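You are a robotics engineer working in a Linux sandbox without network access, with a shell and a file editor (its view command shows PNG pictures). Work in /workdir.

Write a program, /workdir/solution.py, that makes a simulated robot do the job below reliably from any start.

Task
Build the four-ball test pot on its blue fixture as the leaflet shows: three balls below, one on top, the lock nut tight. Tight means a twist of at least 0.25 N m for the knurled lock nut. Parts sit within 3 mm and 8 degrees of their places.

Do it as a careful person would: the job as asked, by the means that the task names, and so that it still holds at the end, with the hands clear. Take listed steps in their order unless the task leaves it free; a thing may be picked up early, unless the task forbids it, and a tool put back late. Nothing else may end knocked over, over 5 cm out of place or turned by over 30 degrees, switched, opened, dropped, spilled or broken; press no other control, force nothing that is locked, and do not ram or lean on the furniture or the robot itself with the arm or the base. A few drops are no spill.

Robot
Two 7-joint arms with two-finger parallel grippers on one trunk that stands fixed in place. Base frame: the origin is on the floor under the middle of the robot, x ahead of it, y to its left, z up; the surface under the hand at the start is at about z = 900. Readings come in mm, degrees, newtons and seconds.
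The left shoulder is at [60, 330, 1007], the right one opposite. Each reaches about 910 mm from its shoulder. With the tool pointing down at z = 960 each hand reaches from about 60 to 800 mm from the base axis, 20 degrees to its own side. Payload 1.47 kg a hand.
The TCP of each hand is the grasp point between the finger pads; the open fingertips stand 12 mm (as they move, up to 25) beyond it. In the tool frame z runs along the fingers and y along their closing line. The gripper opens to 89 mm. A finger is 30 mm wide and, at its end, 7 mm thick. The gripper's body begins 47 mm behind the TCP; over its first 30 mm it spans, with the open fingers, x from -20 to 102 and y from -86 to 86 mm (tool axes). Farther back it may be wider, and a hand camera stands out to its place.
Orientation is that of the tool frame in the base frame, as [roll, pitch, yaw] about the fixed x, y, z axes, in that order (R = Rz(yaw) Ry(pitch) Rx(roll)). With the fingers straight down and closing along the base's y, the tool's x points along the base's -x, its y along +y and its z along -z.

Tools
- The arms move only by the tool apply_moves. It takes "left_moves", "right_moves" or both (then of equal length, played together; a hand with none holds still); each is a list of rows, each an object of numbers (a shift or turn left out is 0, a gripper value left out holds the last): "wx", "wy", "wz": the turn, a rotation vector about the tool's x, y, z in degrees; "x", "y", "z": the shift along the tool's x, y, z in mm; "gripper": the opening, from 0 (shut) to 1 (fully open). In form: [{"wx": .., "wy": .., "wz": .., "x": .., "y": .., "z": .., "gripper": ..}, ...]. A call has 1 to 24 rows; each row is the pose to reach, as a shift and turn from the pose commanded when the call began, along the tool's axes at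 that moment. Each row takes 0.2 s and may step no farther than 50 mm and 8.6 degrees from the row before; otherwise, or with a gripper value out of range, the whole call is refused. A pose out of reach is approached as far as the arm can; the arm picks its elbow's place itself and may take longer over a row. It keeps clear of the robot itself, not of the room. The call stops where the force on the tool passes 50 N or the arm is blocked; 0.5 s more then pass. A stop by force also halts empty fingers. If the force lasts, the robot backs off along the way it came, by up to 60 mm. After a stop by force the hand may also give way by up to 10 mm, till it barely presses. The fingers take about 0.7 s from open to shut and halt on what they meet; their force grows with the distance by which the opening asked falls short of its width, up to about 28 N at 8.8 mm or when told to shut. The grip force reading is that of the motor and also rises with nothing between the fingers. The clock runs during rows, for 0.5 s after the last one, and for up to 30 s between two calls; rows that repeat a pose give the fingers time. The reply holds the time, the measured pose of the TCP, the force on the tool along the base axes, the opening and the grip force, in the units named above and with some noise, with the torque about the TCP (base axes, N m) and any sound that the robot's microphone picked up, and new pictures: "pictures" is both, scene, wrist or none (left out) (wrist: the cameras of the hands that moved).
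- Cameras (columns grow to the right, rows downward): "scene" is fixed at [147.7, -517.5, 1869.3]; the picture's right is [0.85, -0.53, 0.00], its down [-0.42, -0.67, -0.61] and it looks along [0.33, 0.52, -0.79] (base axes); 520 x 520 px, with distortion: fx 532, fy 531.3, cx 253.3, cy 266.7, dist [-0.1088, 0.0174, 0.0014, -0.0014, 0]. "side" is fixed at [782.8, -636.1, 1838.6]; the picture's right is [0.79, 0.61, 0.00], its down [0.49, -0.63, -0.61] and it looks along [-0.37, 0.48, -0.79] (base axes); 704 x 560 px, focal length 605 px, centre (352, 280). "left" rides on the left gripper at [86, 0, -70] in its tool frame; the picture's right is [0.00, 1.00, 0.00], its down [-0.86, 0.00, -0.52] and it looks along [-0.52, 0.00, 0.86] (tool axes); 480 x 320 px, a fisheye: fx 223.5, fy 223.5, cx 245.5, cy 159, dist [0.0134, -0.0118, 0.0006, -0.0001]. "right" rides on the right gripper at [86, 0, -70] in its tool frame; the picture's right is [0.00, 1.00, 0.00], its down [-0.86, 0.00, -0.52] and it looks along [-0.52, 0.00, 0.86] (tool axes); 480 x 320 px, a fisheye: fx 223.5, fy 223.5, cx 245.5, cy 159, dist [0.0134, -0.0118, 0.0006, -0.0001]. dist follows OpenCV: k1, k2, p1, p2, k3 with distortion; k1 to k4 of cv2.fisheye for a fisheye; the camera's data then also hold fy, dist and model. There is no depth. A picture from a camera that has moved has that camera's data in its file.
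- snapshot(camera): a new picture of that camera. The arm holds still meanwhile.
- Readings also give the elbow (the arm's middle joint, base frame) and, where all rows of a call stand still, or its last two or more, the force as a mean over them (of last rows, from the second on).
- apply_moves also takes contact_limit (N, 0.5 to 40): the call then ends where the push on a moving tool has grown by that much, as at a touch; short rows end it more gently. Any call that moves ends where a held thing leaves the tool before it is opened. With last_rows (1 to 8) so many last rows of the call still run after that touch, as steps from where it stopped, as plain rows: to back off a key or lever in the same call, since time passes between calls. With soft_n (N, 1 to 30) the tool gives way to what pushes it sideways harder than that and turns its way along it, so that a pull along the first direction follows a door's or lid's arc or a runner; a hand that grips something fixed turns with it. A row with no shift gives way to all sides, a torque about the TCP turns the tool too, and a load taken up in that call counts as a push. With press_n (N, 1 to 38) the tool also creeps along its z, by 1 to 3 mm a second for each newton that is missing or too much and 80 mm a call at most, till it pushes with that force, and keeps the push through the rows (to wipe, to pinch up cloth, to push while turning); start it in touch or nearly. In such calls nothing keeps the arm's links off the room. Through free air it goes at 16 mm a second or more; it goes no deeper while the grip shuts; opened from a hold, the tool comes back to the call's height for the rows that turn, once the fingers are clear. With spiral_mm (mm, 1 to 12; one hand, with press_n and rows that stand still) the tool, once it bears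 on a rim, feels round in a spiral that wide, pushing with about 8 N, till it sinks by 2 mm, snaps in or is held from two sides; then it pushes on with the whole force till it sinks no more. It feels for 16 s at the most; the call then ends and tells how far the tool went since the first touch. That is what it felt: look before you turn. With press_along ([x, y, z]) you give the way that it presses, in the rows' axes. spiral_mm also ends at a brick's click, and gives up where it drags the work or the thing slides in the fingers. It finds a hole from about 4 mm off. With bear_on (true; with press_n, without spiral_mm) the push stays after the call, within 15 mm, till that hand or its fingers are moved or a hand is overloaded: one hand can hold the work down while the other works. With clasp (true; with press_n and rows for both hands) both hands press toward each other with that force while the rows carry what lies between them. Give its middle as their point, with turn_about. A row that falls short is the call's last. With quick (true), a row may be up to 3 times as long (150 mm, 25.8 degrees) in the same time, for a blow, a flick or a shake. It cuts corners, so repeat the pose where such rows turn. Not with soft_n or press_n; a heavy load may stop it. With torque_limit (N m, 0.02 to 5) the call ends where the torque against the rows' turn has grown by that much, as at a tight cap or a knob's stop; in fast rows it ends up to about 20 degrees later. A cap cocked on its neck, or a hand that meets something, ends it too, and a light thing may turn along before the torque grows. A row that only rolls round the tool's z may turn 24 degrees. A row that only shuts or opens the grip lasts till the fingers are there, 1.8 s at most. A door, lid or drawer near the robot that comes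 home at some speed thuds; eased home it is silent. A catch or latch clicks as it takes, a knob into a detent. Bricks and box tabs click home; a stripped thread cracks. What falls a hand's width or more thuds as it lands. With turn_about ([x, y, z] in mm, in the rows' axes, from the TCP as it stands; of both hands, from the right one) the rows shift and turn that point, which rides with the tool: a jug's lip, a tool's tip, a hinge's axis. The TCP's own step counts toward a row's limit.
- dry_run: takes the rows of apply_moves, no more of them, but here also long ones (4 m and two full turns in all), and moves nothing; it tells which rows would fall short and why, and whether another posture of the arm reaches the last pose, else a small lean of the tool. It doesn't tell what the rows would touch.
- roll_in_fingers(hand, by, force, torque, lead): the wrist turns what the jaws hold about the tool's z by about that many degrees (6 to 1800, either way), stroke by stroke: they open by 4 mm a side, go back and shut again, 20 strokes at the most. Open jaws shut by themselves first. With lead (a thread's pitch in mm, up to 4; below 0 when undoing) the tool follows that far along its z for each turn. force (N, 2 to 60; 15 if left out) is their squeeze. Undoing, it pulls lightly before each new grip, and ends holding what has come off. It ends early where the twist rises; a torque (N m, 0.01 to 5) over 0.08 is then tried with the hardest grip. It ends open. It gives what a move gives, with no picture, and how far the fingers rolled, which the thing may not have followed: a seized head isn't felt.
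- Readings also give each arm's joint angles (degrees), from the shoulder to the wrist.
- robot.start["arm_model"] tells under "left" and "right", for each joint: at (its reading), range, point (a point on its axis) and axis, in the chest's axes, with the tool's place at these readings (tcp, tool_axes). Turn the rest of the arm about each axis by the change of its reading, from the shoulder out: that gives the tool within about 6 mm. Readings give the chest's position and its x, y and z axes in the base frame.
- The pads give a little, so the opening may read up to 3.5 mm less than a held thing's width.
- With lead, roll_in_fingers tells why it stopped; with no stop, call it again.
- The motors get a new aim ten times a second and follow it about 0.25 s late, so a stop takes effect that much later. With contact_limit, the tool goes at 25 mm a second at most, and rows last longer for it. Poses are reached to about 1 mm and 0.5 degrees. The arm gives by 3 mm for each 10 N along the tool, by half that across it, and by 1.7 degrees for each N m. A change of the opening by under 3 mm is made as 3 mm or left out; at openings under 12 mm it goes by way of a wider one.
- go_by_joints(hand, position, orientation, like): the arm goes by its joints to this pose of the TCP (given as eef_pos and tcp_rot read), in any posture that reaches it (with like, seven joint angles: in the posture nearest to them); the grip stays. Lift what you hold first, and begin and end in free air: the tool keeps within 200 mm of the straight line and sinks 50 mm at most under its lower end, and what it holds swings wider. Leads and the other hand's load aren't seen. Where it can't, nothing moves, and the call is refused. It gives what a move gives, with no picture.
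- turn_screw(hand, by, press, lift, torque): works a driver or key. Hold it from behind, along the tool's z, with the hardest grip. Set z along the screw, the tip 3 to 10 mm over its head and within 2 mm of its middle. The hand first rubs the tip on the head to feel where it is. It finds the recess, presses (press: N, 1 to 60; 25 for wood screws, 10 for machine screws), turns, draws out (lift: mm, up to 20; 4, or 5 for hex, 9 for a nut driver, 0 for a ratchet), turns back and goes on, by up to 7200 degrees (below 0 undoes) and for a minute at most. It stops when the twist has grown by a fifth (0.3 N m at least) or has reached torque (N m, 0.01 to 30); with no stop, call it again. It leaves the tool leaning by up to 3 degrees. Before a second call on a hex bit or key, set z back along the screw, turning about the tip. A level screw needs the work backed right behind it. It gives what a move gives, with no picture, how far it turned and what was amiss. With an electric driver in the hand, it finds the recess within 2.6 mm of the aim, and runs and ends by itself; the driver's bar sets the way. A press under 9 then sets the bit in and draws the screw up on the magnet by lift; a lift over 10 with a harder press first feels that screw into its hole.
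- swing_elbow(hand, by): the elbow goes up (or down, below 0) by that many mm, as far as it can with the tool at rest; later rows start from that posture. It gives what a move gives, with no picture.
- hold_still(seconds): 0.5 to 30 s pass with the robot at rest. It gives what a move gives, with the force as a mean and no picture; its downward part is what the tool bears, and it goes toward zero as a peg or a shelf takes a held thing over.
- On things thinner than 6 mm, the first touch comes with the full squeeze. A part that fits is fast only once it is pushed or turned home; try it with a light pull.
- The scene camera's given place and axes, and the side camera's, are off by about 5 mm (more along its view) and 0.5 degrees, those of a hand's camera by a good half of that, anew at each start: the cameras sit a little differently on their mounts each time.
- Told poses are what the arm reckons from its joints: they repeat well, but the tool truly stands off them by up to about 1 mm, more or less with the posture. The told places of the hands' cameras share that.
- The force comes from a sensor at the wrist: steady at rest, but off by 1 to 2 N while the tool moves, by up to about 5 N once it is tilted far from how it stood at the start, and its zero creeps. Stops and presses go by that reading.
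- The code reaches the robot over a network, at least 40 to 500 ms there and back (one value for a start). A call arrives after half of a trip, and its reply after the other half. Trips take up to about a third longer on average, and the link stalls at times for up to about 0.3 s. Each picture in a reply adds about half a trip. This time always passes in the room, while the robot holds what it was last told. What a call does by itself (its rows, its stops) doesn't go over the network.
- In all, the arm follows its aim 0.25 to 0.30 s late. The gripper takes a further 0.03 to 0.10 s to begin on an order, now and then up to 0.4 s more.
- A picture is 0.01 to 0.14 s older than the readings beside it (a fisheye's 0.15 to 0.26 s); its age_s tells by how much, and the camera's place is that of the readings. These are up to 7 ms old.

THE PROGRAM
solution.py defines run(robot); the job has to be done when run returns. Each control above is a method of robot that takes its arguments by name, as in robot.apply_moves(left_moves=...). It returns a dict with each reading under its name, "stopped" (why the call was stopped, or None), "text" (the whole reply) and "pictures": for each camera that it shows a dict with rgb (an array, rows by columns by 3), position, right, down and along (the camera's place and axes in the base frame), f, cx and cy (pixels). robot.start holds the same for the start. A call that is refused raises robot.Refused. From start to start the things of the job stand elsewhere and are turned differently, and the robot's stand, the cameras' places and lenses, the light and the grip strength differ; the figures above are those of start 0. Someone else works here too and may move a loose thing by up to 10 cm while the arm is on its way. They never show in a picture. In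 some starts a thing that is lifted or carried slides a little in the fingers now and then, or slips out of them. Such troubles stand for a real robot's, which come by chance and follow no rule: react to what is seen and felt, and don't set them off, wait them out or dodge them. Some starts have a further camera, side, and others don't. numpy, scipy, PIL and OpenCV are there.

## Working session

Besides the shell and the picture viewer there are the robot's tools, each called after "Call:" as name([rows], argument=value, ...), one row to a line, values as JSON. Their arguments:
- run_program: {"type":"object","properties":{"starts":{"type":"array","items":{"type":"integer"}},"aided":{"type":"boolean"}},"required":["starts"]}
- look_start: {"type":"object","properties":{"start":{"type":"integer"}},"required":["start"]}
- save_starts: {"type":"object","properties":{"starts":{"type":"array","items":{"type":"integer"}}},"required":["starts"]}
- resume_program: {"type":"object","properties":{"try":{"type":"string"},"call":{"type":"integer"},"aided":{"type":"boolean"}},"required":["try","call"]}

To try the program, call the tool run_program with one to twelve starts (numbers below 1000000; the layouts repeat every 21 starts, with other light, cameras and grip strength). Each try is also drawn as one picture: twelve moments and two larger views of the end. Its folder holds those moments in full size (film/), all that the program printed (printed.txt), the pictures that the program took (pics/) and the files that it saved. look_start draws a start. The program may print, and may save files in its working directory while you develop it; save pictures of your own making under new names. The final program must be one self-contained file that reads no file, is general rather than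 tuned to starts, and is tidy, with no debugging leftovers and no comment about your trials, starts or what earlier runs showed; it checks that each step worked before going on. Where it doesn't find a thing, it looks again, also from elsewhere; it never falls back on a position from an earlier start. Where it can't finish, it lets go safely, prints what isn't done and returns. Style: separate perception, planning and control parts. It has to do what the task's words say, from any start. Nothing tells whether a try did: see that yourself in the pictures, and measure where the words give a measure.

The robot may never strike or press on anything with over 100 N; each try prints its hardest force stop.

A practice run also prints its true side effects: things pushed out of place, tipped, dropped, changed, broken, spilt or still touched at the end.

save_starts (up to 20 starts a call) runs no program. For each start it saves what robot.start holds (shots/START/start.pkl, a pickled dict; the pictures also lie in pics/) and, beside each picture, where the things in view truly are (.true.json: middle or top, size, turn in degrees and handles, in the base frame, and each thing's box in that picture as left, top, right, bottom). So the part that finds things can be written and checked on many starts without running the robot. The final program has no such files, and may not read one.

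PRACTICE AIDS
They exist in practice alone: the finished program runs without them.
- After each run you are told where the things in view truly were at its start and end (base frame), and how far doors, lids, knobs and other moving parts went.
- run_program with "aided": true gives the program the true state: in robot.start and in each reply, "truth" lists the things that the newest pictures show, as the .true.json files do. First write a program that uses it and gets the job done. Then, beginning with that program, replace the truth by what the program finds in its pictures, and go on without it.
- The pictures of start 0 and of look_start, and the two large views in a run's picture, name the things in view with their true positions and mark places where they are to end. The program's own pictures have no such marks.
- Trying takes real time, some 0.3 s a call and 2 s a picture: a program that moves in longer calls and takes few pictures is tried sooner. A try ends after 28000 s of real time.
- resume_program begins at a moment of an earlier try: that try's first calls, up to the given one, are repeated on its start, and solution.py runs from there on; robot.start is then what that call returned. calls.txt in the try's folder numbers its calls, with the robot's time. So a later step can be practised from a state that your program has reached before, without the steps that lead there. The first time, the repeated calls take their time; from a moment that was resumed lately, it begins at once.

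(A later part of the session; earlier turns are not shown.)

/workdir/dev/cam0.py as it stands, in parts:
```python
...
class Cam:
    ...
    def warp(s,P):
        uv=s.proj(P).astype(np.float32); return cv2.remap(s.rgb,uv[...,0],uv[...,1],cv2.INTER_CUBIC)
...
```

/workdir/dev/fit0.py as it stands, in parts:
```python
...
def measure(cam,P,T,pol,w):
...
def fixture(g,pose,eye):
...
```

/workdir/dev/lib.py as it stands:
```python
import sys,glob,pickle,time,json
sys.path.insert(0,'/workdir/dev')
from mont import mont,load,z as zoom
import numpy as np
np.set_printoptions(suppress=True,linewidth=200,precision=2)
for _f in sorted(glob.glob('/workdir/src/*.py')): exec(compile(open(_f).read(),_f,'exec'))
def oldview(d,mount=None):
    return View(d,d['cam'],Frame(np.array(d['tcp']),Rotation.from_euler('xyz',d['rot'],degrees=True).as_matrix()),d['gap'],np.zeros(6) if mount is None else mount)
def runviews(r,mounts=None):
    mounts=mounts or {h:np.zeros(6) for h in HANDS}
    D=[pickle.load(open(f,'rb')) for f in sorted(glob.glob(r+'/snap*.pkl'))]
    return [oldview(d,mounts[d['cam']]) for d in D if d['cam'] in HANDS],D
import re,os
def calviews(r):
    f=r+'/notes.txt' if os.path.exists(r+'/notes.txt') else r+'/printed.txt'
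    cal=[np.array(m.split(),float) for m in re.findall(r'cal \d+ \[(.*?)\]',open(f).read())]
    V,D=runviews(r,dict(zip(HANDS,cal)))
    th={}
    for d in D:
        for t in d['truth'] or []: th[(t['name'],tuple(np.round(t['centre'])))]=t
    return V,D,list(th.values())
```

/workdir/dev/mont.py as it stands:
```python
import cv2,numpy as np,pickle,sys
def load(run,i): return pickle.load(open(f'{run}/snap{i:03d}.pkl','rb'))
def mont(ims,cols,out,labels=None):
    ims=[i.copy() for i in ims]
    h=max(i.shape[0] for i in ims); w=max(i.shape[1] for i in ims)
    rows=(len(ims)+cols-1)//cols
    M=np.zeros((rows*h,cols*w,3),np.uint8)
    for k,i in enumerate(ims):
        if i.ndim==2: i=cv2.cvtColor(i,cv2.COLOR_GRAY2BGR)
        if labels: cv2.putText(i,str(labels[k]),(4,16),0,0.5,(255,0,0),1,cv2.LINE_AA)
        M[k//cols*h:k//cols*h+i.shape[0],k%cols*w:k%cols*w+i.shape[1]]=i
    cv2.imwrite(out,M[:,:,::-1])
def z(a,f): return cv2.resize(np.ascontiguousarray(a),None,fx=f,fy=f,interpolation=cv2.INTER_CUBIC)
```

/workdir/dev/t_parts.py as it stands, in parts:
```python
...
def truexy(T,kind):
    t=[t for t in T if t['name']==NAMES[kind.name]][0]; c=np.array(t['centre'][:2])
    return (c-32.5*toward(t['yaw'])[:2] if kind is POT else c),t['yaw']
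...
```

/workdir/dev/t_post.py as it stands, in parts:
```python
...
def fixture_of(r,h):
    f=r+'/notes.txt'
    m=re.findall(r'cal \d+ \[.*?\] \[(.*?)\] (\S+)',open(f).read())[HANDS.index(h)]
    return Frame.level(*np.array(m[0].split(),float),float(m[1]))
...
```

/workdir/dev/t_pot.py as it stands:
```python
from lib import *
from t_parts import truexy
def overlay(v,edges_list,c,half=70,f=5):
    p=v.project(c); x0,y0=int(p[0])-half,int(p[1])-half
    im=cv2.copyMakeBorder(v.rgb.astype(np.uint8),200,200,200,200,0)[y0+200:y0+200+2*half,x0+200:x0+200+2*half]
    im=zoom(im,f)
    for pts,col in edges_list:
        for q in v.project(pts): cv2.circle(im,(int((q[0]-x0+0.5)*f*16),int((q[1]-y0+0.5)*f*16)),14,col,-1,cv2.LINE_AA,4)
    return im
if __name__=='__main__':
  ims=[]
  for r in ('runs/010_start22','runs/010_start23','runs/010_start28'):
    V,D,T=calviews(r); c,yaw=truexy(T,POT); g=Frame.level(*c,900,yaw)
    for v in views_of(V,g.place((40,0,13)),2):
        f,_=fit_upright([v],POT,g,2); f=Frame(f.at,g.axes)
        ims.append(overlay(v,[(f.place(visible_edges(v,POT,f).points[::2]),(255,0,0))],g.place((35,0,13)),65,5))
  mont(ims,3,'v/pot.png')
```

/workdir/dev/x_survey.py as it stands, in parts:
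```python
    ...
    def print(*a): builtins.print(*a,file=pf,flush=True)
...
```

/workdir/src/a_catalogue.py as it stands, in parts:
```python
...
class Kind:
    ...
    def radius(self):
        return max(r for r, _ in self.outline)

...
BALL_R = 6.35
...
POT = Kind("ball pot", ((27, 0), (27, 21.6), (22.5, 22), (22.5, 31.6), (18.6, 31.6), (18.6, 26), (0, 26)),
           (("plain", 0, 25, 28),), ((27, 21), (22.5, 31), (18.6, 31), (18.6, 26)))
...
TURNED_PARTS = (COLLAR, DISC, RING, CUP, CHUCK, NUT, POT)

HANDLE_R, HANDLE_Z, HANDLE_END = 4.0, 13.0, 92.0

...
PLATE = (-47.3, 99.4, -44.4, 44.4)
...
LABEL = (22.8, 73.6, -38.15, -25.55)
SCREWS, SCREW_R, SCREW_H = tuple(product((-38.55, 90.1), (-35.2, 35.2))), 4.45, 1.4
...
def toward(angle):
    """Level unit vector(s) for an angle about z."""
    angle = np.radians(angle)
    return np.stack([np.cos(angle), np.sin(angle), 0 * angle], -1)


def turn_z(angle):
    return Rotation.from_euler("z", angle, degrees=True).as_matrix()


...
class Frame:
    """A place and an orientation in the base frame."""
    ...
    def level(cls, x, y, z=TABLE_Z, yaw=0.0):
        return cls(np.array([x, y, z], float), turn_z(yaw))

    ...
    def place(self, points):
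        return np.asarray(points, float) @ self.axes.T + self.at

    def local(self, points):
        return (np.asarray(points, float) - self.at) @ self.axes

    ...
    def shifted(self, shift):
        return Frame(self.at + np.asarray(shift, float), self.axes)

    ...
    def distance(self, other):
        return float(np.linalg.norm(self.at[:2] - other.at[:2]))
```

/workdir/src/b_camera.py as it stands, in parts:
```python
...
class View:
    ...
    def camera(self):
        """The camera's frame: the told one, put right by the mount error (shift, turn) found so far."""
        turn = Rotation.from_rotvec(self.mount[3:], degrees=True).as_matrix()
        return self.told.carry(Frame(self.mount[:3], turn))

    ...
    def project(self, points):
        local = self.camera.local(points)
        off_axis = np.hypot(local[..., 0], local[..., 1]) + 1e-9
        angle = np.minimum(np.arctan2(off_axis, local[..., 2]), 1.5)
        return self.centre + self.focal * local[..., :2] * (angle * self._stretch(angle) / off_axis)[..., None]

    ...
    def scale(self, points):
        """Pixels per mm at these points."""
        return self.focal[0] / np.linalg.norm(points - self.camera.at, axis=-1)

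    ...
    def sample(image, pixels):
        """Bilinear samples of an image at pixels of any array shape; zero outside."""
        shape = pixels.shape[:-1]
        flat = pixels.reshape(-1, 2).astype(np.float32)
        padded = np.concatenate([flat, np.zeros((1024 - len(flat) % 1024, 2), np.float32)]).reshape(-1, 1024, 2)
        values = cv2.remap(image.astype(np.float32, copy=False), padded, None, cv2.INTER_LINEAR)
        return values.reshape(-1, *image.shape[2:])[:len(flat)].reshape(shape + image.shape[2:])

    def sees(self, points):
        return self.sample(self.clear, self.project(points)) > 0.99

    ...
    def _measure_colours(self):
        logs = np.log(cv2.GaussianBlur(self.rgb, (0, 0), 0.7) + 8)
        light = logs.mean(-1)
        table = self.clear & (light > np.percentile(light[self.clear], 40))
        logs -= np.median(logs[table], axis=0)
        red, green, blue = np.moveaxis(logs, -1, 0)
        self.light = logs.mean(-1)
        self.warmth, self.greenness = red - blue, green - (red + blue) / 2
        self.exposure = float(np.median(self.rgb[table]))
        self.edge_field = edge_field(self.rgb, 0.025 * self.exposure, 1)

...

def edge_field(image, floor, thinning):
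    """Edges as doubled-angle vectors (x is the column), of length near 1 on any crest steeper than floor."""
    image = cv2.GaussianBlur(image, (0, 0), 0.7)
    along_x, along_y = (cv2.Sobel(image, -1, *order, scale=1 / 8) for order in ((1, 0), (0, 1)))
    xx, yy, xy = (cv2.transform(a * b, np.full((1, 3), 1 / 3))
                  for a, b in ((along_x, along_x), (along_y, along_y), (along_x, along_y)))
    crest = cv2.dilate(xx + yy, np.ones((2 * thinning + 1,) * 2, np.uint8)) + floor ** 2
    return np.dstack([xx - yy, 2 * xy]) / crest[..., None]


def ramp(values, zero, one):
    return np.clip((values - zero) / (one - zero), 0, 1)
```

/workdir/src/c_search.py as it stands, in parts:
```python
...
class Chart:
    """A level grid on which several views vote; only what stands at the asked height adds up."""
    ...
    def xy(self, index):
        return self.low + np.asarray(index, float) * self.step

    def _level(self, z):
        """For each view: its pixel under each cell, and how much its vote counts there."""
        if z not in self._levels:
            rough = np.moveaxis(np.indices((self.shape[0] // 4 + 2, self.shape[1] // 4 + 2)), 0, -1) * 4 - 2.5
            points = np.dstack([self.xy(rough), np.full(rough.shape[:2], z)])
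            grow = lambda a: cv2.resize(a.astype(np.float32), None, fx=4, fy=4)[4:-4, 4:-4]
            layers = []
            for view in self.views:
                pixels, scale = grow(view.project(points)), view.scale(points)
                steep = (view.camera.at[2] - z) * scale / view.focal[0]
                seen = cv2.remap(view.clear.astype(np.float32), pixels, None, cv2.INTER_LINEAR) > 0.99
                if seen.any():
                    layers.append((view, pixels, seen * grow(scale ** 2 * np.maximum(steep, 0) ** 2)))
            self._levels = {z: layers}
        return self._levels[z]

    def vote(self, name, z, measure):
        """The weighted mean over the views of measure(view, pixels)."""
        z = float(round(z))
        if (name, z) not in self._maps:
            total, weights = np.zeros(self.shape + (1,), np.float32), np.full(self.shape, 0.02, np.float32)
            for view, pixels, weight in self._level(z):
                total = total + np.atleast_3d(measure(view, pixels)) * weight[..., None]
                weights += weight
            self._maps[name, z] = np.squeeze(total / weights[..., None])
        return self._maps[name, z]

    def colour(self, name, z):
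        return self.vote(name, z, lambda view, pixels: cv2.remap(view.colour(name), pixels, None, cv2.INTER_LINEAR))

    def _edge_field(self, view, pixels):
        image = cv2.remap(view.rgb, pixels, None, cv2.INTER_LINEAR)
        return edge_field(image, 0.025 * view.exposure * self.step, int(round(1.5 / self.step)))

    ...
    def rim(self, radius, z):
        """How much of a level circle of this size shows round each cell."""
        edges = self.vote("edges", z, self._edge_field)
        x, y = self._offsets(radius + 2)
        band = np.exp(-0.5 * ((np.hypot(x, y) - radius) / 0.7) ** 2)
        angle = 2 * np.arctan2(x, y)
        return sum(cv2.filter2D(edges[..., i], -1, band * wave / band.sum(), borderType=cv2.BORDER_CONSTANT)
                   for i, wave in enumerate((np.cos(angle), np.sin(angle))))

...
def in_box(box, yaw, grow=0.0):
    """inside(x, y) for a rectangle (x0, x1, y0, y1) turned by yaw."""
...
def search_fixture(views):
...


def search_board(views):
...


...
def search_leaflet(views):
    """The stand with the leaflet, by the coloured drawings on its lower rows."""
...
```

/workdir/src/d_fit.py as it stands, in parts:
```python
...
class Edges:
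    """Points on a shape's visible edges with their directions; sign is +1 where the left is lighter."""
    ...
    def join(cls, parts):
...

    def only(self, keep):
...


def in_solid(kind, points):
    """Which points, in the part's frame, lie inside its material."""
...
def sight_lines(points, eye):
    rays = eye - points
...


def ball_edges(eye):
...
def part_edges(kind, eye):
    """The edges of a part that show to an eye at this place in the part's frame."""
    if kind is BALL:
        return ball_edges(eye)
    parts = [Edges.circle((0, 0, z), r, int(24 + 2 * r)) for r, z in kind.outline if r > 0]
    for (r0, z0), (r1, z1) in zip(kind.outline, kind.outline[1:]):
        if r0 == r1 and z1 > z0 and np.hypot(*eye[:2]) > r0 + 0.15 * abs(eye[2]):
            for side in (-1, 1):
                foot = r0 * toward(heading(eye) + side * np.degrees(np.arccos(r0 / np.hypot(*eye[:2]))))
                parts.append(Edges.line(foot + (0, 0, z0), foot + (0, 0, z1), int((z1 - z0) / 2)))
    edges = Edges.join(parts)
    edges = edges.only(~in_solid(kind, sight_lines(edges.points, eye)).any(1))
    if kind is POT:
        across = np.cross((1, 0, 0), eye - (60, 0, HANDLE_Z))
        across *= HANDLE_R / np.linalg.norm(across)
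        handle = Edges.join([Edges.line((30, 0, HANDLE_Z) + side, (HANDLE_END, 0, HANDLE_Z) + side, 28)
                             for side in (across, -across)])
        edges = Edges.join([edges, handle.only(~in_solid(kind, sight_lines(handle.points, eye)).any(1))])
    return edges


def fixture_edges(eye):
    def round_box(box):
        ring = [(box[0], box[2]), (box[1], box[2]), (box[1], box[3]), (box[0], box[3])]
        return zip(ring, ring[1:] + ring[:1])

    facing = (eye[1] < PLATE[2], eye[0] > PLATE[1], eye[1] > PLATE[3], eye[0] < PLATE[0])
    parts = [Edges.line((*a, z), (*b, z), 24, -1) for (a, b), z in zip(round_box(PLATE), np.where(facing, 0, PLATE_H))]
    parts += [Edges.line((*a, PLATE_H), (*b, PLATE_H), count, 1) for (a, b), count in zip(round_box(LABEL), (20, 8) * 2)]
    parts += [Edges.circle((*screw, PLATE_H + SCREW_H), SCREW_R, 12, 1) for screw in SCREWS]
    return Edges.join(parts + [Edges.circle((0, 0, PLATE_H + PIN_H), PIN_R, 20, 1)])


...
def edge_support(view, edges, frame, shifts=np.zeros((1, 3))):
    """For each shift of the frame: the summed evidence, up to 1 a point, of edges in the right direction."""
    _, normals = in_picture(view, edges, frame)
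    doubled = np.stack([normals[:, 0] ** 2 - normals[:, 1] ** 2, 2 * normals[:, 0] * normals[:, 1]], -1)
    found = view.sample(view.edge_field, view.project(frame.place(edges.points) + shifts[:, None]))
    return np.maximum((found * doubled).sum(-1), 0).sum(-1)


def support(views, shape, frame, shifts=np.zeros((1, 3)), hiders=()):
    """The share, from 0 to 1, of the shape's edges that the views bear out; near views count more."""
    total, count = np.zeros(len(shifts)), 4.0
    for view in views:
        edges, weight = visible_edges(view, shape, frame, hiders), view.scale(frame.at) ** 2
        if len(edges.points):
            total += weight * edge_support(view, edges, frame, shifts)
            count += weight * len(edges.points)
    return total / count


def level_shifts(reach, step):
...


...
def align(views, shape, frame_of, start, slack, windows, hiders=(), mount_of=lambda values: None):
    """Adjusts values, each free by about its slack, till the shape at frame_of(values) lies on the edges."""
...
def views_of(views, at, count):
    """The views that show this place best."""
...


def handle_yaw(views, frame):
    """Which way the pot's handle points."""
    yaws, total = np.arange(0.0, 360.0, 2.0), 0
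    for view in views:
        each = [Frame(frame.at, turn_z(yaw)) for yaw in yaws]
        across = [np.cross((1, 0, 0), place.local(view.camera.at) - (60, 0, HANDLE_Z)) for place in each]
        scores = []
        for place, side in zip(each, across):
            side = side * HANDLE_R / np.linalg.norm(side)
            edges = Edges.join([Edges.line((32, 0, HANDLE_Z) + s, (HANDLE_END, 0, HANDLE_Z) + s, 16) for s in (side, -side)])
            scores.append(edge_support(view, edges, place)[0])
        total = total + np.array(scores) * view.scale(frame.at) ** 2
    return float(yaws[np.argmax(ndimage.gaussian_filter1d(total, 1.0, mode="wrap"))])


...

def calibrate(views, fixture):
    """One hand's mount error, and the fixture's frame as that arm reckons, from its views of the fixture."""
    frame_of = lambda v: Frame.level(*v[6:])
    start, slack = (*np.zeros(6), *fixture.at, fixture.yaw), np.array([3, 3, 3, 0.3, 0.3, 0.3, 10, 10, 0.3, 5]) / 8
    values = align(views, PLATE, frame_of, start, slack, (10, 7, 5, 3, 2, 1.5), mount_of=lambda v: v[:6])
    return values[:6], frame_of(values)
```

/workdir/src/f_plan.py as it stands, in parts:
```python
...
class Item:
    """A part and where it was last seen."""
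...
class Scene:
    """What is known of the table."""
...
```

```bash
cd /workdir; python3 - <<'E'
p='src/a_catalogue.py'; s=open(p).read()
s=s.replace("HANDLE_R, HANDLE_Z, HANDLE_END = 4.0, 13.0, 92.0","HANDLE_R, HANDLE_Z, HANDLE_END = 4.0, 11.0, 92.0")
open(p,'w').write(s)
p='src/d_fit.py'; s=open(p).read()
a=s.index("    edges = edges.only(~in_solid(kind, sight_lines(edges.points, eye)).any(1))\n    if kind is POT:"); b=s.index("def fixture_edges")
s=s[:a]+"    return edges.only(~in_solid(kind, sight_lines(edges.points, eye)).any(1))\n\n\n"+s[b:]
s=s.replace('''    """For each shift of the frame: the summed evidence, up to 1 a point, of edges in the right direction."""''','''    """For each shift of the frame and each point: the evidence, up to 1, of an edge in the right direction."""''')
s=s.replace("return np.maximum((found * doubled).sum(-1), 0).sum(-1)","return np.maximum((found * doubled).sum(-1), 0)")
s=s.replace("total += weight * edge_support(view, edges, frame, shifts)\n","total += weight * edge_support(view, edges, frame, shifts).sum(-1)\n")
a=s.index("def handle_yaw"); b=s.index("def calibrate")
s=s[:a]+'''def with_handle(views, frame, reach=180.0):
    """The pot's frame turned, by reach at most, to where its handle shows as a ribbon of lengthwise edges."""
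    turns, total = np.arange(-reach, reach, 0.5), 0.0
    along = toward(turns)[:, None, None]
    for view in views:
        across = np.cross(along, frame.local(view.camera.at) - 60 * along - (0, 0, HANDLE_Z))
        across /= np.linalg.norm(across, axis=-1, keepdims=True)
        points = (np.linspace(36, HANDLE_END - 3, 14)[:, None, None] * along
                  + np.linspace(-HANDLE_R, HANDLE_R, 9)[:, None] * across + (0, 0, HANDLE_Z))
        edges = Edges(points.reshape(-1, 3), np.broadcast_to(along, points.shape).reshape(-1, 3), None)
        found = edge_support(view, edges, frame)[0] * view.sees(frame.place(edges.points))
        total = total + found.reshape(len(turns), -1).sum(1) * view.scale(frame.at) ** 2
    return Frame(frame.at, frame.axes @ turn_z(turns[np.argmax(ndimage.gaussian_filter1d(total + 0 * turns, 1.0))]))


def fit_upright(views, kind, guess, reach, hiders=()):
    """The frame of an upright part within reach of the guess, and how well the views bear it out."""
    shifts = level_shifts(reach, 0.8)
    frame = guess.shifted(shifts[np.argmax(support(views, kind, guess, shifts, hiders))])
    frame_of = lambda values: frame.shifted((*values, 0))
    frame = frame_of(align(views, kind, frame_of, (0, 0), 2.0, (2.0, 1.5), hiders))
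    return frame, float(support(views, kind, frame, hiders=hiders)[0])


'''+s[b:]
open(p,'w').write(s)
E
cat > dev/t_ball.py <<'E'
from lib import *
from t_parts import truexy
def feats(view,pixels,radius):
    if not hasattr(view,'fine'):
        l=np.log(view.rgb.mean(-1)+8); view.fine=np.abs(cv2.GaussianBlur(l,(0,0),0.7)-cv2.GaussianBlur(l,(0,0),1.6))
        view.stack=np.dstack([view.light,view.fine,np.hypot(view.warmth,2*view.greenness)]).astype(np.float32)
    ways=toward(np.arange(0,360,30))[:,:2]
    at=lambda im,k,w: view.sample(im,pixels+k*radius[...,None]*w)
    inner=(sum(at(view.stack,0.55,w) for w in ways[::2])+at(view.stack,0,ways[0]))/7
    con=np.array([np.clip((inner[...,0]-at(view.light,1.4,w))/0.1,-1,1) for w in ways])
    outl=np.array([np.maximum(at(view.edge_field,1,w)@(w[0]**2-w[1]**2,2*w[0]*w[1]),0) for w in ways])
    far=np.median([at(view.fine,1.9,w) for w in ways],axis=0)
    return np.stack([con.mean(0),np.sort(con,0)[1],outl.mean(0),inner[...,1]*20,far*20,inner[...,0],inner[...,2]],-1)
def scene_of(V,T):
    sc=Scene(); sc.fixture=search_fixture(V)[1]; sc.leaflet=search_leaflet(V)[1]; sc.board=search_board(V)[1]
    c=sc.fixture.place((26,0,12)); vs=views_of(V,c,6); fo=lambda v:Frame.level(v[0],v[1],900,v[2])
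    sc.fixture=fo(align(vs,PLATE,fo,(*sc.fixture.at[:2],sc.fixture.yaw),5.0,(8,5,3,2)))
    for k in TURNED_PARTS: c,y=truexy(T,k); sc.loose.append(Item(k,Frame.level(*c,900,y)))
    return sc
if __name__=='__main__':
  rows=[]
  for r in sys.argv[2:]:
    V,D,T=calviews(r); VB=[v for v,d in zip(V,D) if d['tag']=='ball']; V=[v for v,d in zip(V,D) if d['tag']!='ball']
    sc=scene_of(V,T); t0=time.time()
    grid=np.moveaxis(np.mgrid[200:1000:1.5,-620:620:1.5],0,-1)
    balls=[np.array(t['centre']) for t in T if t['name']=='steel test ball']
    for base in (0,9,11.4):
        P=np.dstack([grid,np.full(grid.shape[:2],900+base+BALL_R)])
        ok=np.ones(grid.shape[:2],bool) if base==0 else sc.distance(P-(0,0,BALL_R+1.5))<0
        ok[ok]=sc.distance(P[ok])>BALL_R-2
        for s in SCREWS: ok&=np.linalg.norm(grid-sc.fixture.place((*s,0))[:2],axis=-1)>7
        pts=P[ok]; tot=np.zeros((len(pts),7)); W=np.full(len(pts),0.02)
        for v in V:
            s=v.scale(pts); w=(s*(v.camera.at[2]-pts[:,2])*s/v.focal[0])**2; px=v.project(pts); m=(w>0.05)&(v.sample(v.clear,px)>0.99)
            if m.any(): tot[m]+=feats(v,px[m],s[m]*BALL_R)*w[m,None]; W[m]+=w[m]
        F=np.zeros(ok.shape+(7,),np.float32); F[ok]=tot/W[:,None]
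        np.savez(f'/tmp/bf_{r[-2:]}_{base}.npz',F=F[ok].astype(np.float16),pts=pts.astype(np.float32),W=W.astype(np.float16),balls=np.array(balls))
    print(r,time.time()-t0,flush=True)
E
(python3 dev/t_ball.py a runs/009* runs/010_start2[2-5] > /tmp/a.txt &  python3 dev/t_ball.py b runs/010_start2[6-9] runs/010_start3* > /tmp/b.txt; wait); cat /tmp/a.txt /tmp/b.txt | head -3
cat > dev/t_ball2.py <<'E'
from lib import *
def peaks(pts,s,n):
    s=s.copy(); out=[]
    for _ in range(n):
        i=np.argmax(s); out.append(i); s[np.linalg.norm(pts[:,:2]-pts[i,:2],axis=1)<10]=-9
    return out
for f in sorted(glob.glob('/tmp/bf_*_0.npz')):
    Z=[np.load(f.replace('_0.npz',f'_{b}.npz')) for b in (0,9,11.4)]
    F=np.vstack([z['F'] for z in Z]).astype(float); pts=np.vstack([z['pts'] for z in Z]); balls=Z[0]['balls']
    s=eval(sys.argv[1]); keep=s>0.02; F,pts,s=F[keep],pts[keep],s[keep]; o=[]
    for i in peaks(pts,s,7):
        d=np.linalg.norm(balls[:,:2]-pts[i,:2],axis=1).min()
        o.append(f"*{s[i]:.2f}"+('^' if pts[i,2]>910 else '')+f"d{d:.0f}" if d<5 else f"{s[i]:.2f}({pts[i,0]:.0f},{pts[i,1]:.0f},{pts[i,2]-906:.0f})")
    print(f[8:10],len(balls),' '.join(o))
E
python3 dev/t_ball2.py "(np.maximum(F[:,0],0)+F[:,2])/2*np.clip((F[:,3]-F[:,4])/0.3,0,1)"
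```

```text
runs/009_start0 8.972265243530273
runs/009_start11 9.865459203720093
runs/009_start17 8.18386721611023
11 4 0.47(557,142,12) 0.47(558,102,12) 0.45(944,-515,0) *0.44d1 0.42(953,-569,0) *0.41d1 0.38(954,-540,0)
17 4 0.50(558,-58,12) 0.50(558,-95,12) 0.47(599,540,0) *0.44d2 0.43(610,540,0) 0.41(594,529,0) 0.38(611,524,0)
22 4 0.50(558,-8,12) 0.50(558,-47,12) 0.49(596,580,0) *0.46d1 *0.43d1 0.43(611,578,0) *0.42d1
23 4 *0.49d2 0.48(796,529,0) 0.47(560,-108,12) 0.46(558,-146,12) 0.46(862,548,0) *0.43d3 0.43(808,559,0)
24 4 *0.57^d2 0.54(558,-144,12) 0.52(558,-107,12) 0.51(796,529,0) 0.48(611,488,0) *0.48d2 0.47(600,490,0)
25 4 0.49(659,-148,12) *0.47d2 0.46(659,-107,12) *0.46^d1 *0.45d2 0.43(701,488,0) 0.43(712,486,0)
26 4 *0.62^d1 *0.57d0 0.50(608,-95,12) 0.49(608,-58,12) *0.47d2 0.44(659,540,0) 0.42(648,541,0)
27 4 0.53(989,172,0) 0.51(558,42,12) 0.49(558,4,12) *0.47^d1 *0.36d1 0.35(620,-16,12) *0.35d0
28 4 0.53(558,4,12) 0.53(558,43,12) *0.45d2 *0.41d2 0.36(620,-14,12) 0.35(622,103,12) 0.35(558,26,12)
29 4 0.47(558,91,12) 0.45(558,54,12) *0.36d1 *0.33d0 0.31(558,76,12) 0.31(620,36,12) 0.30(620,154,12)
30 4 0.49(558,103,12) 0.47(558,140,12) 0.40(880,576,0) 0.34(623,86,12) 0.34(876,556,0) 0.33(622,202,12) *0.32d2
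31 4 0.50(596,580,0) 0.48(558,-8,12) *0.46d1 0.46(558,-46,12) 0.43(611,582,0) *0.43d2 0.38(828,544,0)
33 4 0.49(558,91,12) 0.49(558,52,12) *0.47d2 *0.46d3 *0.44d0 *0.40d2 0.38(226,-490,0)
34 4 *0.46d3 0.43(610,-98,12) 0.43(690,596,0) 0.42(648,540,0) *0.42d2 0.41(610,-60,12) 0.41(596,-455,0)
t0 4 0.53(558,4,12) 0.52(558,43,12) *0.41d1 0.37(947,-596,0) 0.35(558,26,12) 0.34(936,62,0) *0.33d0
t4 4 0.55(214,368,0) 0.55(203,298,0) 0.52(233,308,0) 0.51(242,324,0) 0.51(659,-144,12) 0.50(242,-338,0) *0.49^d0
```

```bash
cd /workdir; cat > dev/t_ball2.py <<'E'
from lib import *
def peaks(pts,s,n):
    s=s.copy(); out=[]
    for _ in range(n):
        i=np.argmax(s); out.append(i); s[np.linalg.norm(pts[:,:2]-pts[i,:2],axis=1)<10]=-9
    return out
TR=[];FA=[]
for f in sorted(glob.glob('/tmp/bf_*_0.npz')):
    Z=[np.load(f.replace('_0.npz',f'_{b}.npz')) for b in (0,9,11.4)]
    F=np.vstack([z['F'] for z in Z]).astype(float); pts=np.vstack([z['pts'] for z in Z]); balls=Z[0]['balls']; W=np.concatenate([z['W'] for z in Z]).astype(float)
    deck=Z[2]['pts']; 
    r=glob.glob('runs/0[01][09]_start'+f[8:10].replace('t',''))[0]; T=calviews(r)[2] if 0 else None
    txt=open(r+('/notes.txt' if '010' in r else '/printed.txt')).read(); pin=np.array(re.findall(r'cal \d+ \[.*?\] \[(.*?)\]',txt)[0].split(),float)
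    fx=Frame.level(*pin,-90); L=fx.local(pts); lab=in_box(LABEL,0,0)(L[:,0],L[:,1])
    s=eval(sys.argv[1])*ramp(np.linalg.norm(pts[:,:2]-pin[:2],axis=1),650,450)*(1-0.6*lab)*W/(W+0.3); keep=s>0.02; F,pts,s,W=F[keep],pts[keep],s[keep],W[keep]; o=[]
    for i in peaks(pts,s,7):
        d=np.linalg.norm(balls[:,:2]-pts[i,:2],axis=1).min(); (TR if d<5 else FA).append([*F[i],W[i],s[i]])
        o.append(f"*{s[i]:.2f}"+('^' if pts[i,2]>910 else '')+f"d{d:.0f}" if d<5 else f"{s[i]:.2f}({pts[i,0]-pin[0]:.0f},{pts[i,1]-pin[1]:.0f},{pts[i,2]-906:.0f})")
    print(f[8:10],len(balls),' '.join(o))
print('con,con2,outl,fine,far,light,chroma,W,s'); print(len(TR),np.percentile(TR,[0,10,50,90,100],axis=0)); print(np.percentile(FA,[0,10,50,90,100],axis=0))
E
python3 dev/t_ball2.py "(np.maximum(F[:,0],0)+F[:,2])/2*np.clip((F[:,3]-F[:,4])/0.3,0,1)"
```

```text
11 4 *0.38d1 *0.37d1 0.32(32,-84,12) 0.30(-29,34,12) 0.26(-31,-74,12) *0.25d0 0.25(32,31,12)
17 4 *0.39d2 0.30(-30,-85,12) 0.28(-30,33,12) 0.27(-30,-22,12) *0.27d4 0.23(-25,-72,12) 0.23(30,-85,12)
22 4 *0.44d1 *0.39d2 0.37(-31,-83,12) *0.36d1 0.31(-30,34,12) 0.29(32,-83,12) 0.28(-30,-22,12)
23 4 *0.40d2 *0.32d3 0.29(31,-84,12) 0.29(-31,-84,12) 0.27(29,34,12) 0.24(-31,-21,12) 0.22(-31,33,12)
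24 4 *0.56^d2 *0.40d2 0.40(31,-83,12) 0.33(29,35,12) 0.31(-32,-22,12) 0.30(-31,34,12) *0.27d4
25 4 *0.45^d1 *0.40d2 *0.35d2 0.32(-31,-22,12) 0.30(32,-83,12) 0.28(-29,-85,12) 0.23(31,34,12)
26 4 *0.61^d1 *0.44d0 *0.42d2 *0.33d4 0.31(33,-84,12) 0.29(30,33,12) 0.29(-32,-84,12)
27 4 *0.43^d1 0.34(30,-86,12) 0.32(-31,-84,12) *0.31d1 0.30(-30,33,12) *0.29d0 *0.29d3
28 4 *0.39d2 *0.39d2 0.35(30,-84,12) 0.34(32,33,12) 0.32(-31,-83,12) 0.32(-31,33,12) *0.31d2
29 4 *0.34d1 *0.31d0 0.30(30,-85,12) 0.29(30,33,12) 0.26(-30,-22,12) 0.26(-32,32,12) 0.22(-33,-84,12)
30 4 0.33(33,-84,12) 0.31(32,32,12) *0.28d2 *0.27d4 *0.27d1 0.25(-30,33,12) 0.24(-33,-84,12)
31 4 *0.41d2 *0.40d1 0.32(33,-84,12) 0.31(-32,-84,12) *0.31d2 0.26(-30,-22,12) 0.25(-30,32,12)
33 4 *0.42d3 *0.41d2 *0.39d0 *0.35d2 0.32(-31,-84,12) 0.31(-33,31,12) 0.24(30,33,12)
34 4 *0.39d3 *0.37d2 *0.36d2 *0.33d2 0.29(-44,-425,0) 0.24(33,31,12) 0.23(-24,-25,12)
t0 4 *0.35d1 0.32(31,-84,12) 0.31(-31,-83,12) 0.30(-31,33,12) *0.29d0 *0.28d2 *0.26^d2
t4 4 *0.48^d0 0.33(168,67,0) *0.32d3 0.31(165,79,0) *0.30d2 0.30(170,57,0) 0.27(-31,-23,12)
con,con2,outl,fine,far,light,chroma,W,s
50 [[ 0.35 -0.55  0.1   0.73  0.06 -0.23  0.01  0.8   0.25]
 [ 0.46 -0.15  0.13  0.93  0.07 -0.19  0.02  1.43  0.27]
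 [ 0.65  0.24  0.17  1.28  0.1  -0.11  0.03  2.15  0.36]
 [ 0.78  0.55  0.24  1.58  0.25 -0.06  0.05  7.08  0.44]
 [ 0.98  0.94  0.3   2.49  0.88 -0.05  0.09 13.09  0.61]]
[[ 0.38 -1.    0.02  0.85  0.14 -0.77  0.04  0.73  0.22]
 [ 0.44 -0.92  0.04  0.94  0.19 -0.7   0.19  6.47  0.24]
 [ 0.55 -0.34  0.06  1.21  0.34 -0.54  0.25  8.96  0.3 ]
 [ 0.63 -0.07  0.09  1.46  0.73 -0.41  0.29 12.15  0.33]
 [ 0.73  0.47  0.19  1.85  1.53 -0.23  0.32 12.81  0.4 ]]
```

```bash
cd /workdir; python3 dev/t_ball2.py "(np.maximum(F[:,0],0)+F[:,2])/2*np.clip((F[:,3]-F[:,4])/0.3,0,1)*ramp(F[:,5],-.55,-.3)*ramp(F[:,6],.22,.1)" | head -16; cat > dev/t_ball3.py <<'E'
from lib import *
from t_ball import feats
from t_pot import overlay
E={};ims=[];S=[]
forms={'all':lambda F:(np.maximum(F[:,0],0)+F[:,2])/2*np.clip((F[:,3]-F[:,4])/0.3,0,1),'con':lambda F:F[:,0],'outl':lambda F:F[:,2],'fine':lambda F:F[:,3],'c+3o':lambda F:F[:,0]+3*F[:,2],'o*f':lambda F:F[:,2]*F[:,3],'c+3o+f':lambda F:F[:,0]+3*F[:,2]+0.5*F[:,3]}
for r in sorted(glob.glob('runs/009*')+glob.glob('runs/010*')):
    V,D,T=calviews(r); balls=[np.array(t['centre']) for t in T if t['name']=='steel test ball']
    for v,d in zip(V,D):
        if d['tag']!='ball': continue
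        c=min(balls,key=lambda c:np.linalg.norm(v.project(c)-(240,120))); c=np.array([c[0],c[1],906.35 if c[2]<910 else 915.35 if c[2]<916 else 917.7])
        P=c+level_shifts(8,0.4); F=feats(v,v.project(P),v.scale(P)*BALL_R)
        for k,f in forms.items(): E.setdefault(k,[]).append((P[np.argmax(f(F))]-c)[:2])
        i=np.argmax(forms['c+3o+f'](F)); S.append(F[i]); p=P[i]
        ims.append(overlay(v,[(ball_edges(v.camera.at-p).points[::2]+p-(0,0,BALL_R),(255,0,0))],c,16,5))
for k,e in E.items(): e=np.array(e); n=np.linalg.norm(e,axis=1); print(k,e.mean(0),np.percentile(n,[50,90,100]))
print(np.percentile(S,[0,10,50,90,100],axis=0))
mont(ims,11,'v/b1.png')
E
python3 dev/t_ball3.py
```

```text
11 4 *0.38d1 *0.37d1 *0.25d0 0.21(-44,72,0) 0.18(-32,-29,12) 0.18(-31,-69,12) 0.15(190,336,0)
17 4 *0.39d2 *0.27d4 *0.22d4 0.19(-31,-28,12) 0.19(-31,-66,12) *0.15d2 0.13(-31,-45,12)
22 4 *0.44d1 *0.39d2 *0.36d1 *0.25d5 0.20(-31,-28,12) 0.19(-31,-67,12) 0.13(6,557,0)
23 4 *0.40d2 *0.32d3 0.18(-31,-29,12) 0.18(-32,-66,12) *0.18d2 *0.16d1 0.12(286,-239,0)
24 4 *0.56^d2 *0.40d2 *0.27d4 *0.22d3 0.21(-32,-65,12) 0.20(-32,-28,12) 0.15(287,-194,0)
25 4 *0.45^d1 *0.40d2 *0.35d2 0.23(-265,-148,0) *0.21d1 0.20(-419,-157,0) 0.19(-31,-67,12)
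26 4 *0.61^d1 *0.44d0 *0.42d2 *0.33d4 0.19(-32,-66,12) 0.19(-32,-28,12) 0.15(-419,107,0)
27 4 *0.43^d1 *0.31d1 *0.29d0 *0.29d3 0.20(-31,-29,12) 0.19(-31,-66,12) 0.15(20,52,0)
28 4 *0.39d2 *0.39d2 *0.31d2 0.21(-30,66,0) 0.21(-31,-66,12) 0.21(-31,-27,12) 0.14(-31,-44,12)
29 4 *0.34d1 *0.31d0 0.18(-32,-30,12) 0.17(-32,-67,12) *0.17d1 0.17(-6,335,0) 0.17(19,326,0)
30 4 *0.28d2 *0.27d4 *0.27d1 0.19(-31,-67,12) 0.19(-31,-30,12) 0.18(-51,83,0) 0.15(23,263,0)
31 4 *0.41d2 *0.40d1 *0.31d2 0.19(-32,-28,12) 0.18(-72,126,0) 0.18(-32,-66,12) 0.13(303,249,0)
33 4 *0.42d3 *0.41d2 *0.39d0 *0.35d2 0.20(210,333,0) 0.19(-31,-29,12) 0.19(-31,-68,12)
34 4 *0.39d3 *0.37d2 *0.36d2 *0.33d2 0.17(-30,-68,12) 0.16(-416,-37,0) 0.16(-30,-31,12)
t0 4 *0.35d1 *0.29d0 *0.28d2 *0.26^d2 0.21(-31,-66,12) 0.20(-31,-27,12) 0.20(326,259,0)
t4 4 *0.48^d0 0.33(168,67,0) *0.32d3 0.31(165,79,0) *0.30d2 0.30(170,57,0) 0.27(225,-143,0)
all [-0.16  0.43] [1.26 2.13 3.22]
con [-1.07 -0.15] [2.   2.97 5.22]
outl [ 0.67 -3.79] [5.2  7.24 7.97]
fine [-0.26  0.22] [1.6  2.88 5.95]
c+3o [-0.13  0.39] [1.65 2.8  3.62]
o*f [0.67 0.17] [1.7  3.28 6.46]
c+3o+f [0.11 0.46] [1.26 2.33 3.44]
[[ 0.63 -0.28  0.08  0.74  0.03 -0.28  0.02]
 [ 0.72  0.31  0.16  1.23  0.06 -0.23  0.02]
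 [ 0.93  0.8   0.25  1.7   0.09 -0.09  0.03]
 [ 1.    1.    0.34  2.61  0.14 -0.05  0.04]
 [ 1.    1.    0.56  3.44  0.73  0.06  0.06]]
```

View /workdir/v/b1.png

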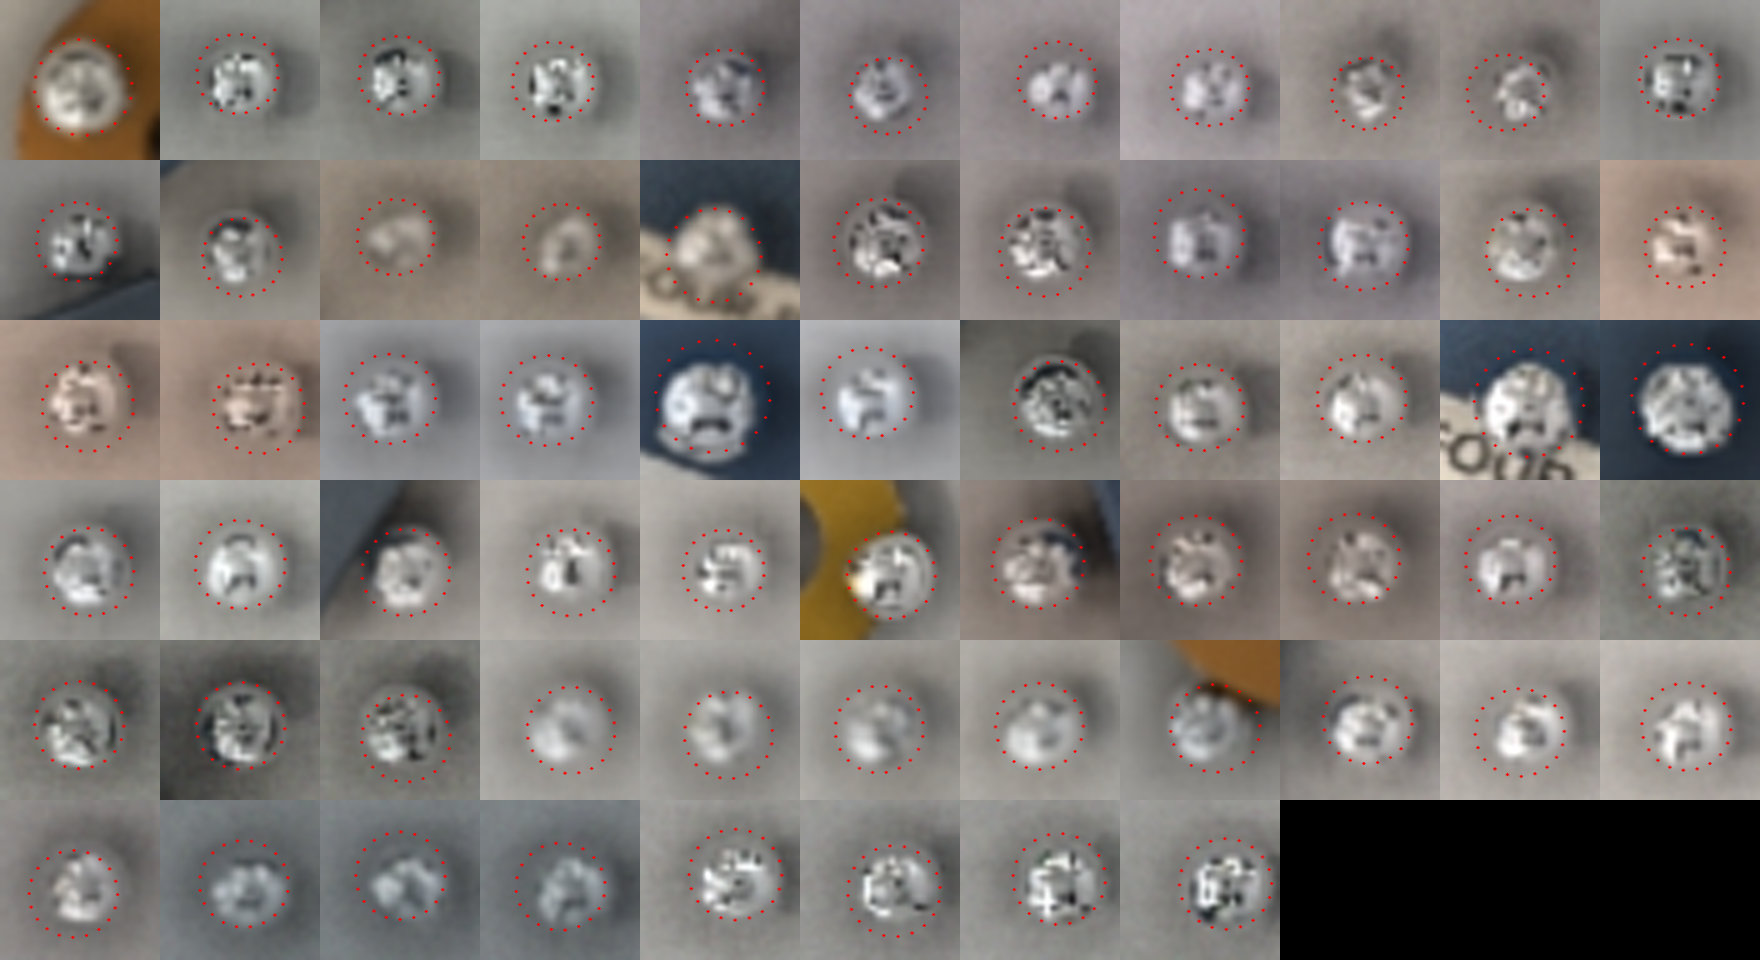

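```bash
cd /workdir; python3 - <<'E'
p='src/b_camera.py'; s=open(p).read()
s=s.replace('''        self.exposure = float''','''        grey = np.log(self.rgb.mean(-1) + 8)
        self.mottle = np.abs(cv2.GaussianBlur(grey, (0, 0), 0.7) - cv2.GaussianBlur(grey, (0, 0), 1.6))
        self.exposure = float''')
open(p,'w').write(s)
p='src/c_search.py'; s=open(p).read()
s=s.replace('''        """For each view: its pixel under each cell, and how much its vote counts there."""''','''        """For each view: its pixel under each cell, its scale there and how much its vote counts."""''')
s=s.replace("layers.append((view, pixels, seen * grow(","layers.append((view, pixels, grow(scale), seen * grow(")
s=s.replace('''    def vote(self, name, z, measure):
        """The weighted mean over the views of measure(view, pixels)."""
        z = float(round(z))
''','''    def vote(self, name, z, measure, doubt=0.02):
        """The weighted mean over the views of measure(view, pixels, scale); doubt is the weight of a vote for nothing."""
''')
s=s.replace("np.full(self.shape, 0.02, np.float32)","np.full(self.shape, doubt, np.float32)")
s=s.replace("for view, pixels, weight in self._level(z):","for view, pixels, scale, weight in self._level(z):")
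s=s.replace("measure(view, pixels)) * weight","measure(view, pixels, scale)) * weight")
s=s.replace('''        return self.vote(name, z, lambda view, pixels: cv2.remap(view.colour(name), pixels, None, cv2.INTER_LINEAR))

    def _edge_field(self, view, pixels):
        image = cv2.remap(view.rgb, pixels, None, cv2.INTER_LINEAR)
        return edge_field(image, 0.025''','''        return self.vote(name, round(z), lambda view, pixels, _: warp(view.colour(name), pixels))

    def _edge_field(self, view, pixels, _):
        return edge_field(warp(view.rgb, pixels), 0.025''')
s=s.replace('self.vote("edges", z,','self.vote("edges", round(z),')
s=s.replace("seen = cv2.remap(view.clear.astype(np.float32), pixels, None, cv2.INTER_LINEAR) > 0.99","seen = warp(view.clear, pixels) > 0.99")
s=s.replace('''    def _level(self, z):''','''    def points(self, z):
        return np.dstack([self.xy(np.moveaxis(np.indices(self.shape), 0, -1)), np.full(self.shape, z)])

    def _level(self, z):''')
s+='''

def ball_votes(chart, base):
    """How well a ball lying at the height base fits each cell.

    A mirror ball shows the room as a mottled, colourless patch a little above its middle, lighter than its shade.
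    """
    ways = toward(np.arange(0, 360, 30))[:, :2].astype(np.float32)

    def evidence(view, pixels, scale):
        around = lambda image, far, some: [warp(image, pixels + (far * BALL_R * scale)[..., None] * way) for way in some]
        looks = np.dstack([view.light, np.sqrt(view.mottle), np.hypot(view.warmth, 2 * view.greenness)])
        light, mottle, colour = cv2.split(sum(around(looks, 0.6, ways[::2]) + around(looks, 0.3, ways[1::4])) / 9)
        lighter = sum(np.tanh((light - shade) / 0.12) for shade in around(view.light, 1.25, ways)) / len(ways)
        rougher = mottle - np.sqrt(np.median(around(view.mottle, 1.9, ways[:10:2]), axis=0))
        return ramp(lighter, 0, 1) * np.tanh(np.maximum(rougher, 0) / 0.12) * ramp(light, -0.6, -0.35) * ramp(colour, 0.22, 0.1)

    return cv2.GaussianBlur(chart.vote("ball", base + 1.35 * BALL_R, evidence, 0.3), (0, 0), 1.0 / chart.step)
'''
open(p,'w').write(s)
p='src/b_camera.py'; s=open(p).read()
s=s.replace("values = cv2.remap(image.astype(np.float32, copy=False), padded, None, cv2.INTER_LINEAR)\n        return values.reshape(","return warp(image, padded).reshape(")
s=s.replace('''def edge_field(''','''def warp(image, pixels):
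    return cv2.remap(image.astype(np.float32, copy=False), pixels, None, cv2.INTER_LINEAR)


def edge_field(''')
open(p,'w').write(s)
E
cat > dev/t_ball3.py <<'E'
from lib import *
from t_pot import overlay
E=[];ims=[];S=[];S2=[]
for r in sorted(glob.glob('runs/009*')+glob.glob('runs/010*')):
    V,D,T=calviews(r); balls=[np.array(t['centre']) for t in T if t['name']=='steel test ball']
    for v,d in zip(V,D):
        if d['tag']!='ball': continue
        c=min(balls,key=lambda c:np.linalg.norm(v.project(c)-(240,120))); c=np.array([c[0],c[1],906.35 if c[2]<910 else 915.35 if c[2]<916 else 917.7])
        ch=Chart.around([v],c,25,0.4); (s,x,y),(s2,x2,y2)=ch.peaks(ball_votes(ch,c[2]-BALL_R),2,10); p=np.array([x,y,c[2]])
        E.append((p-c)[:2]); S.append(s); S2.append(s2)
        ims.append(overlay(v,[(ball_edges(v.camera.at-p).points[::2]+p-(0,0,BALL_R),(255,0,0))],c,16,5))
e=np.array(E); n=np.linalg.norm(e,axis=1); print(e.mean(0),np.percentile(n,[50,90,100]))
print(np.sort(S)[:10],np.sort(S2)[-10:])
mont(ims,11,'v/b1.png')
E
python3 dev/t_ball3.py
```

```text
[0.66 0.94] [ 1.17  2.06 28.37]
[0.34 0.39 0.44 0.46 0.46 0.48 0.49 0.49 0.5  0.51] [0.06 0.08 0.17 0.22 0.33 0.43 0.48 0.55 0.56 0.62]
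```

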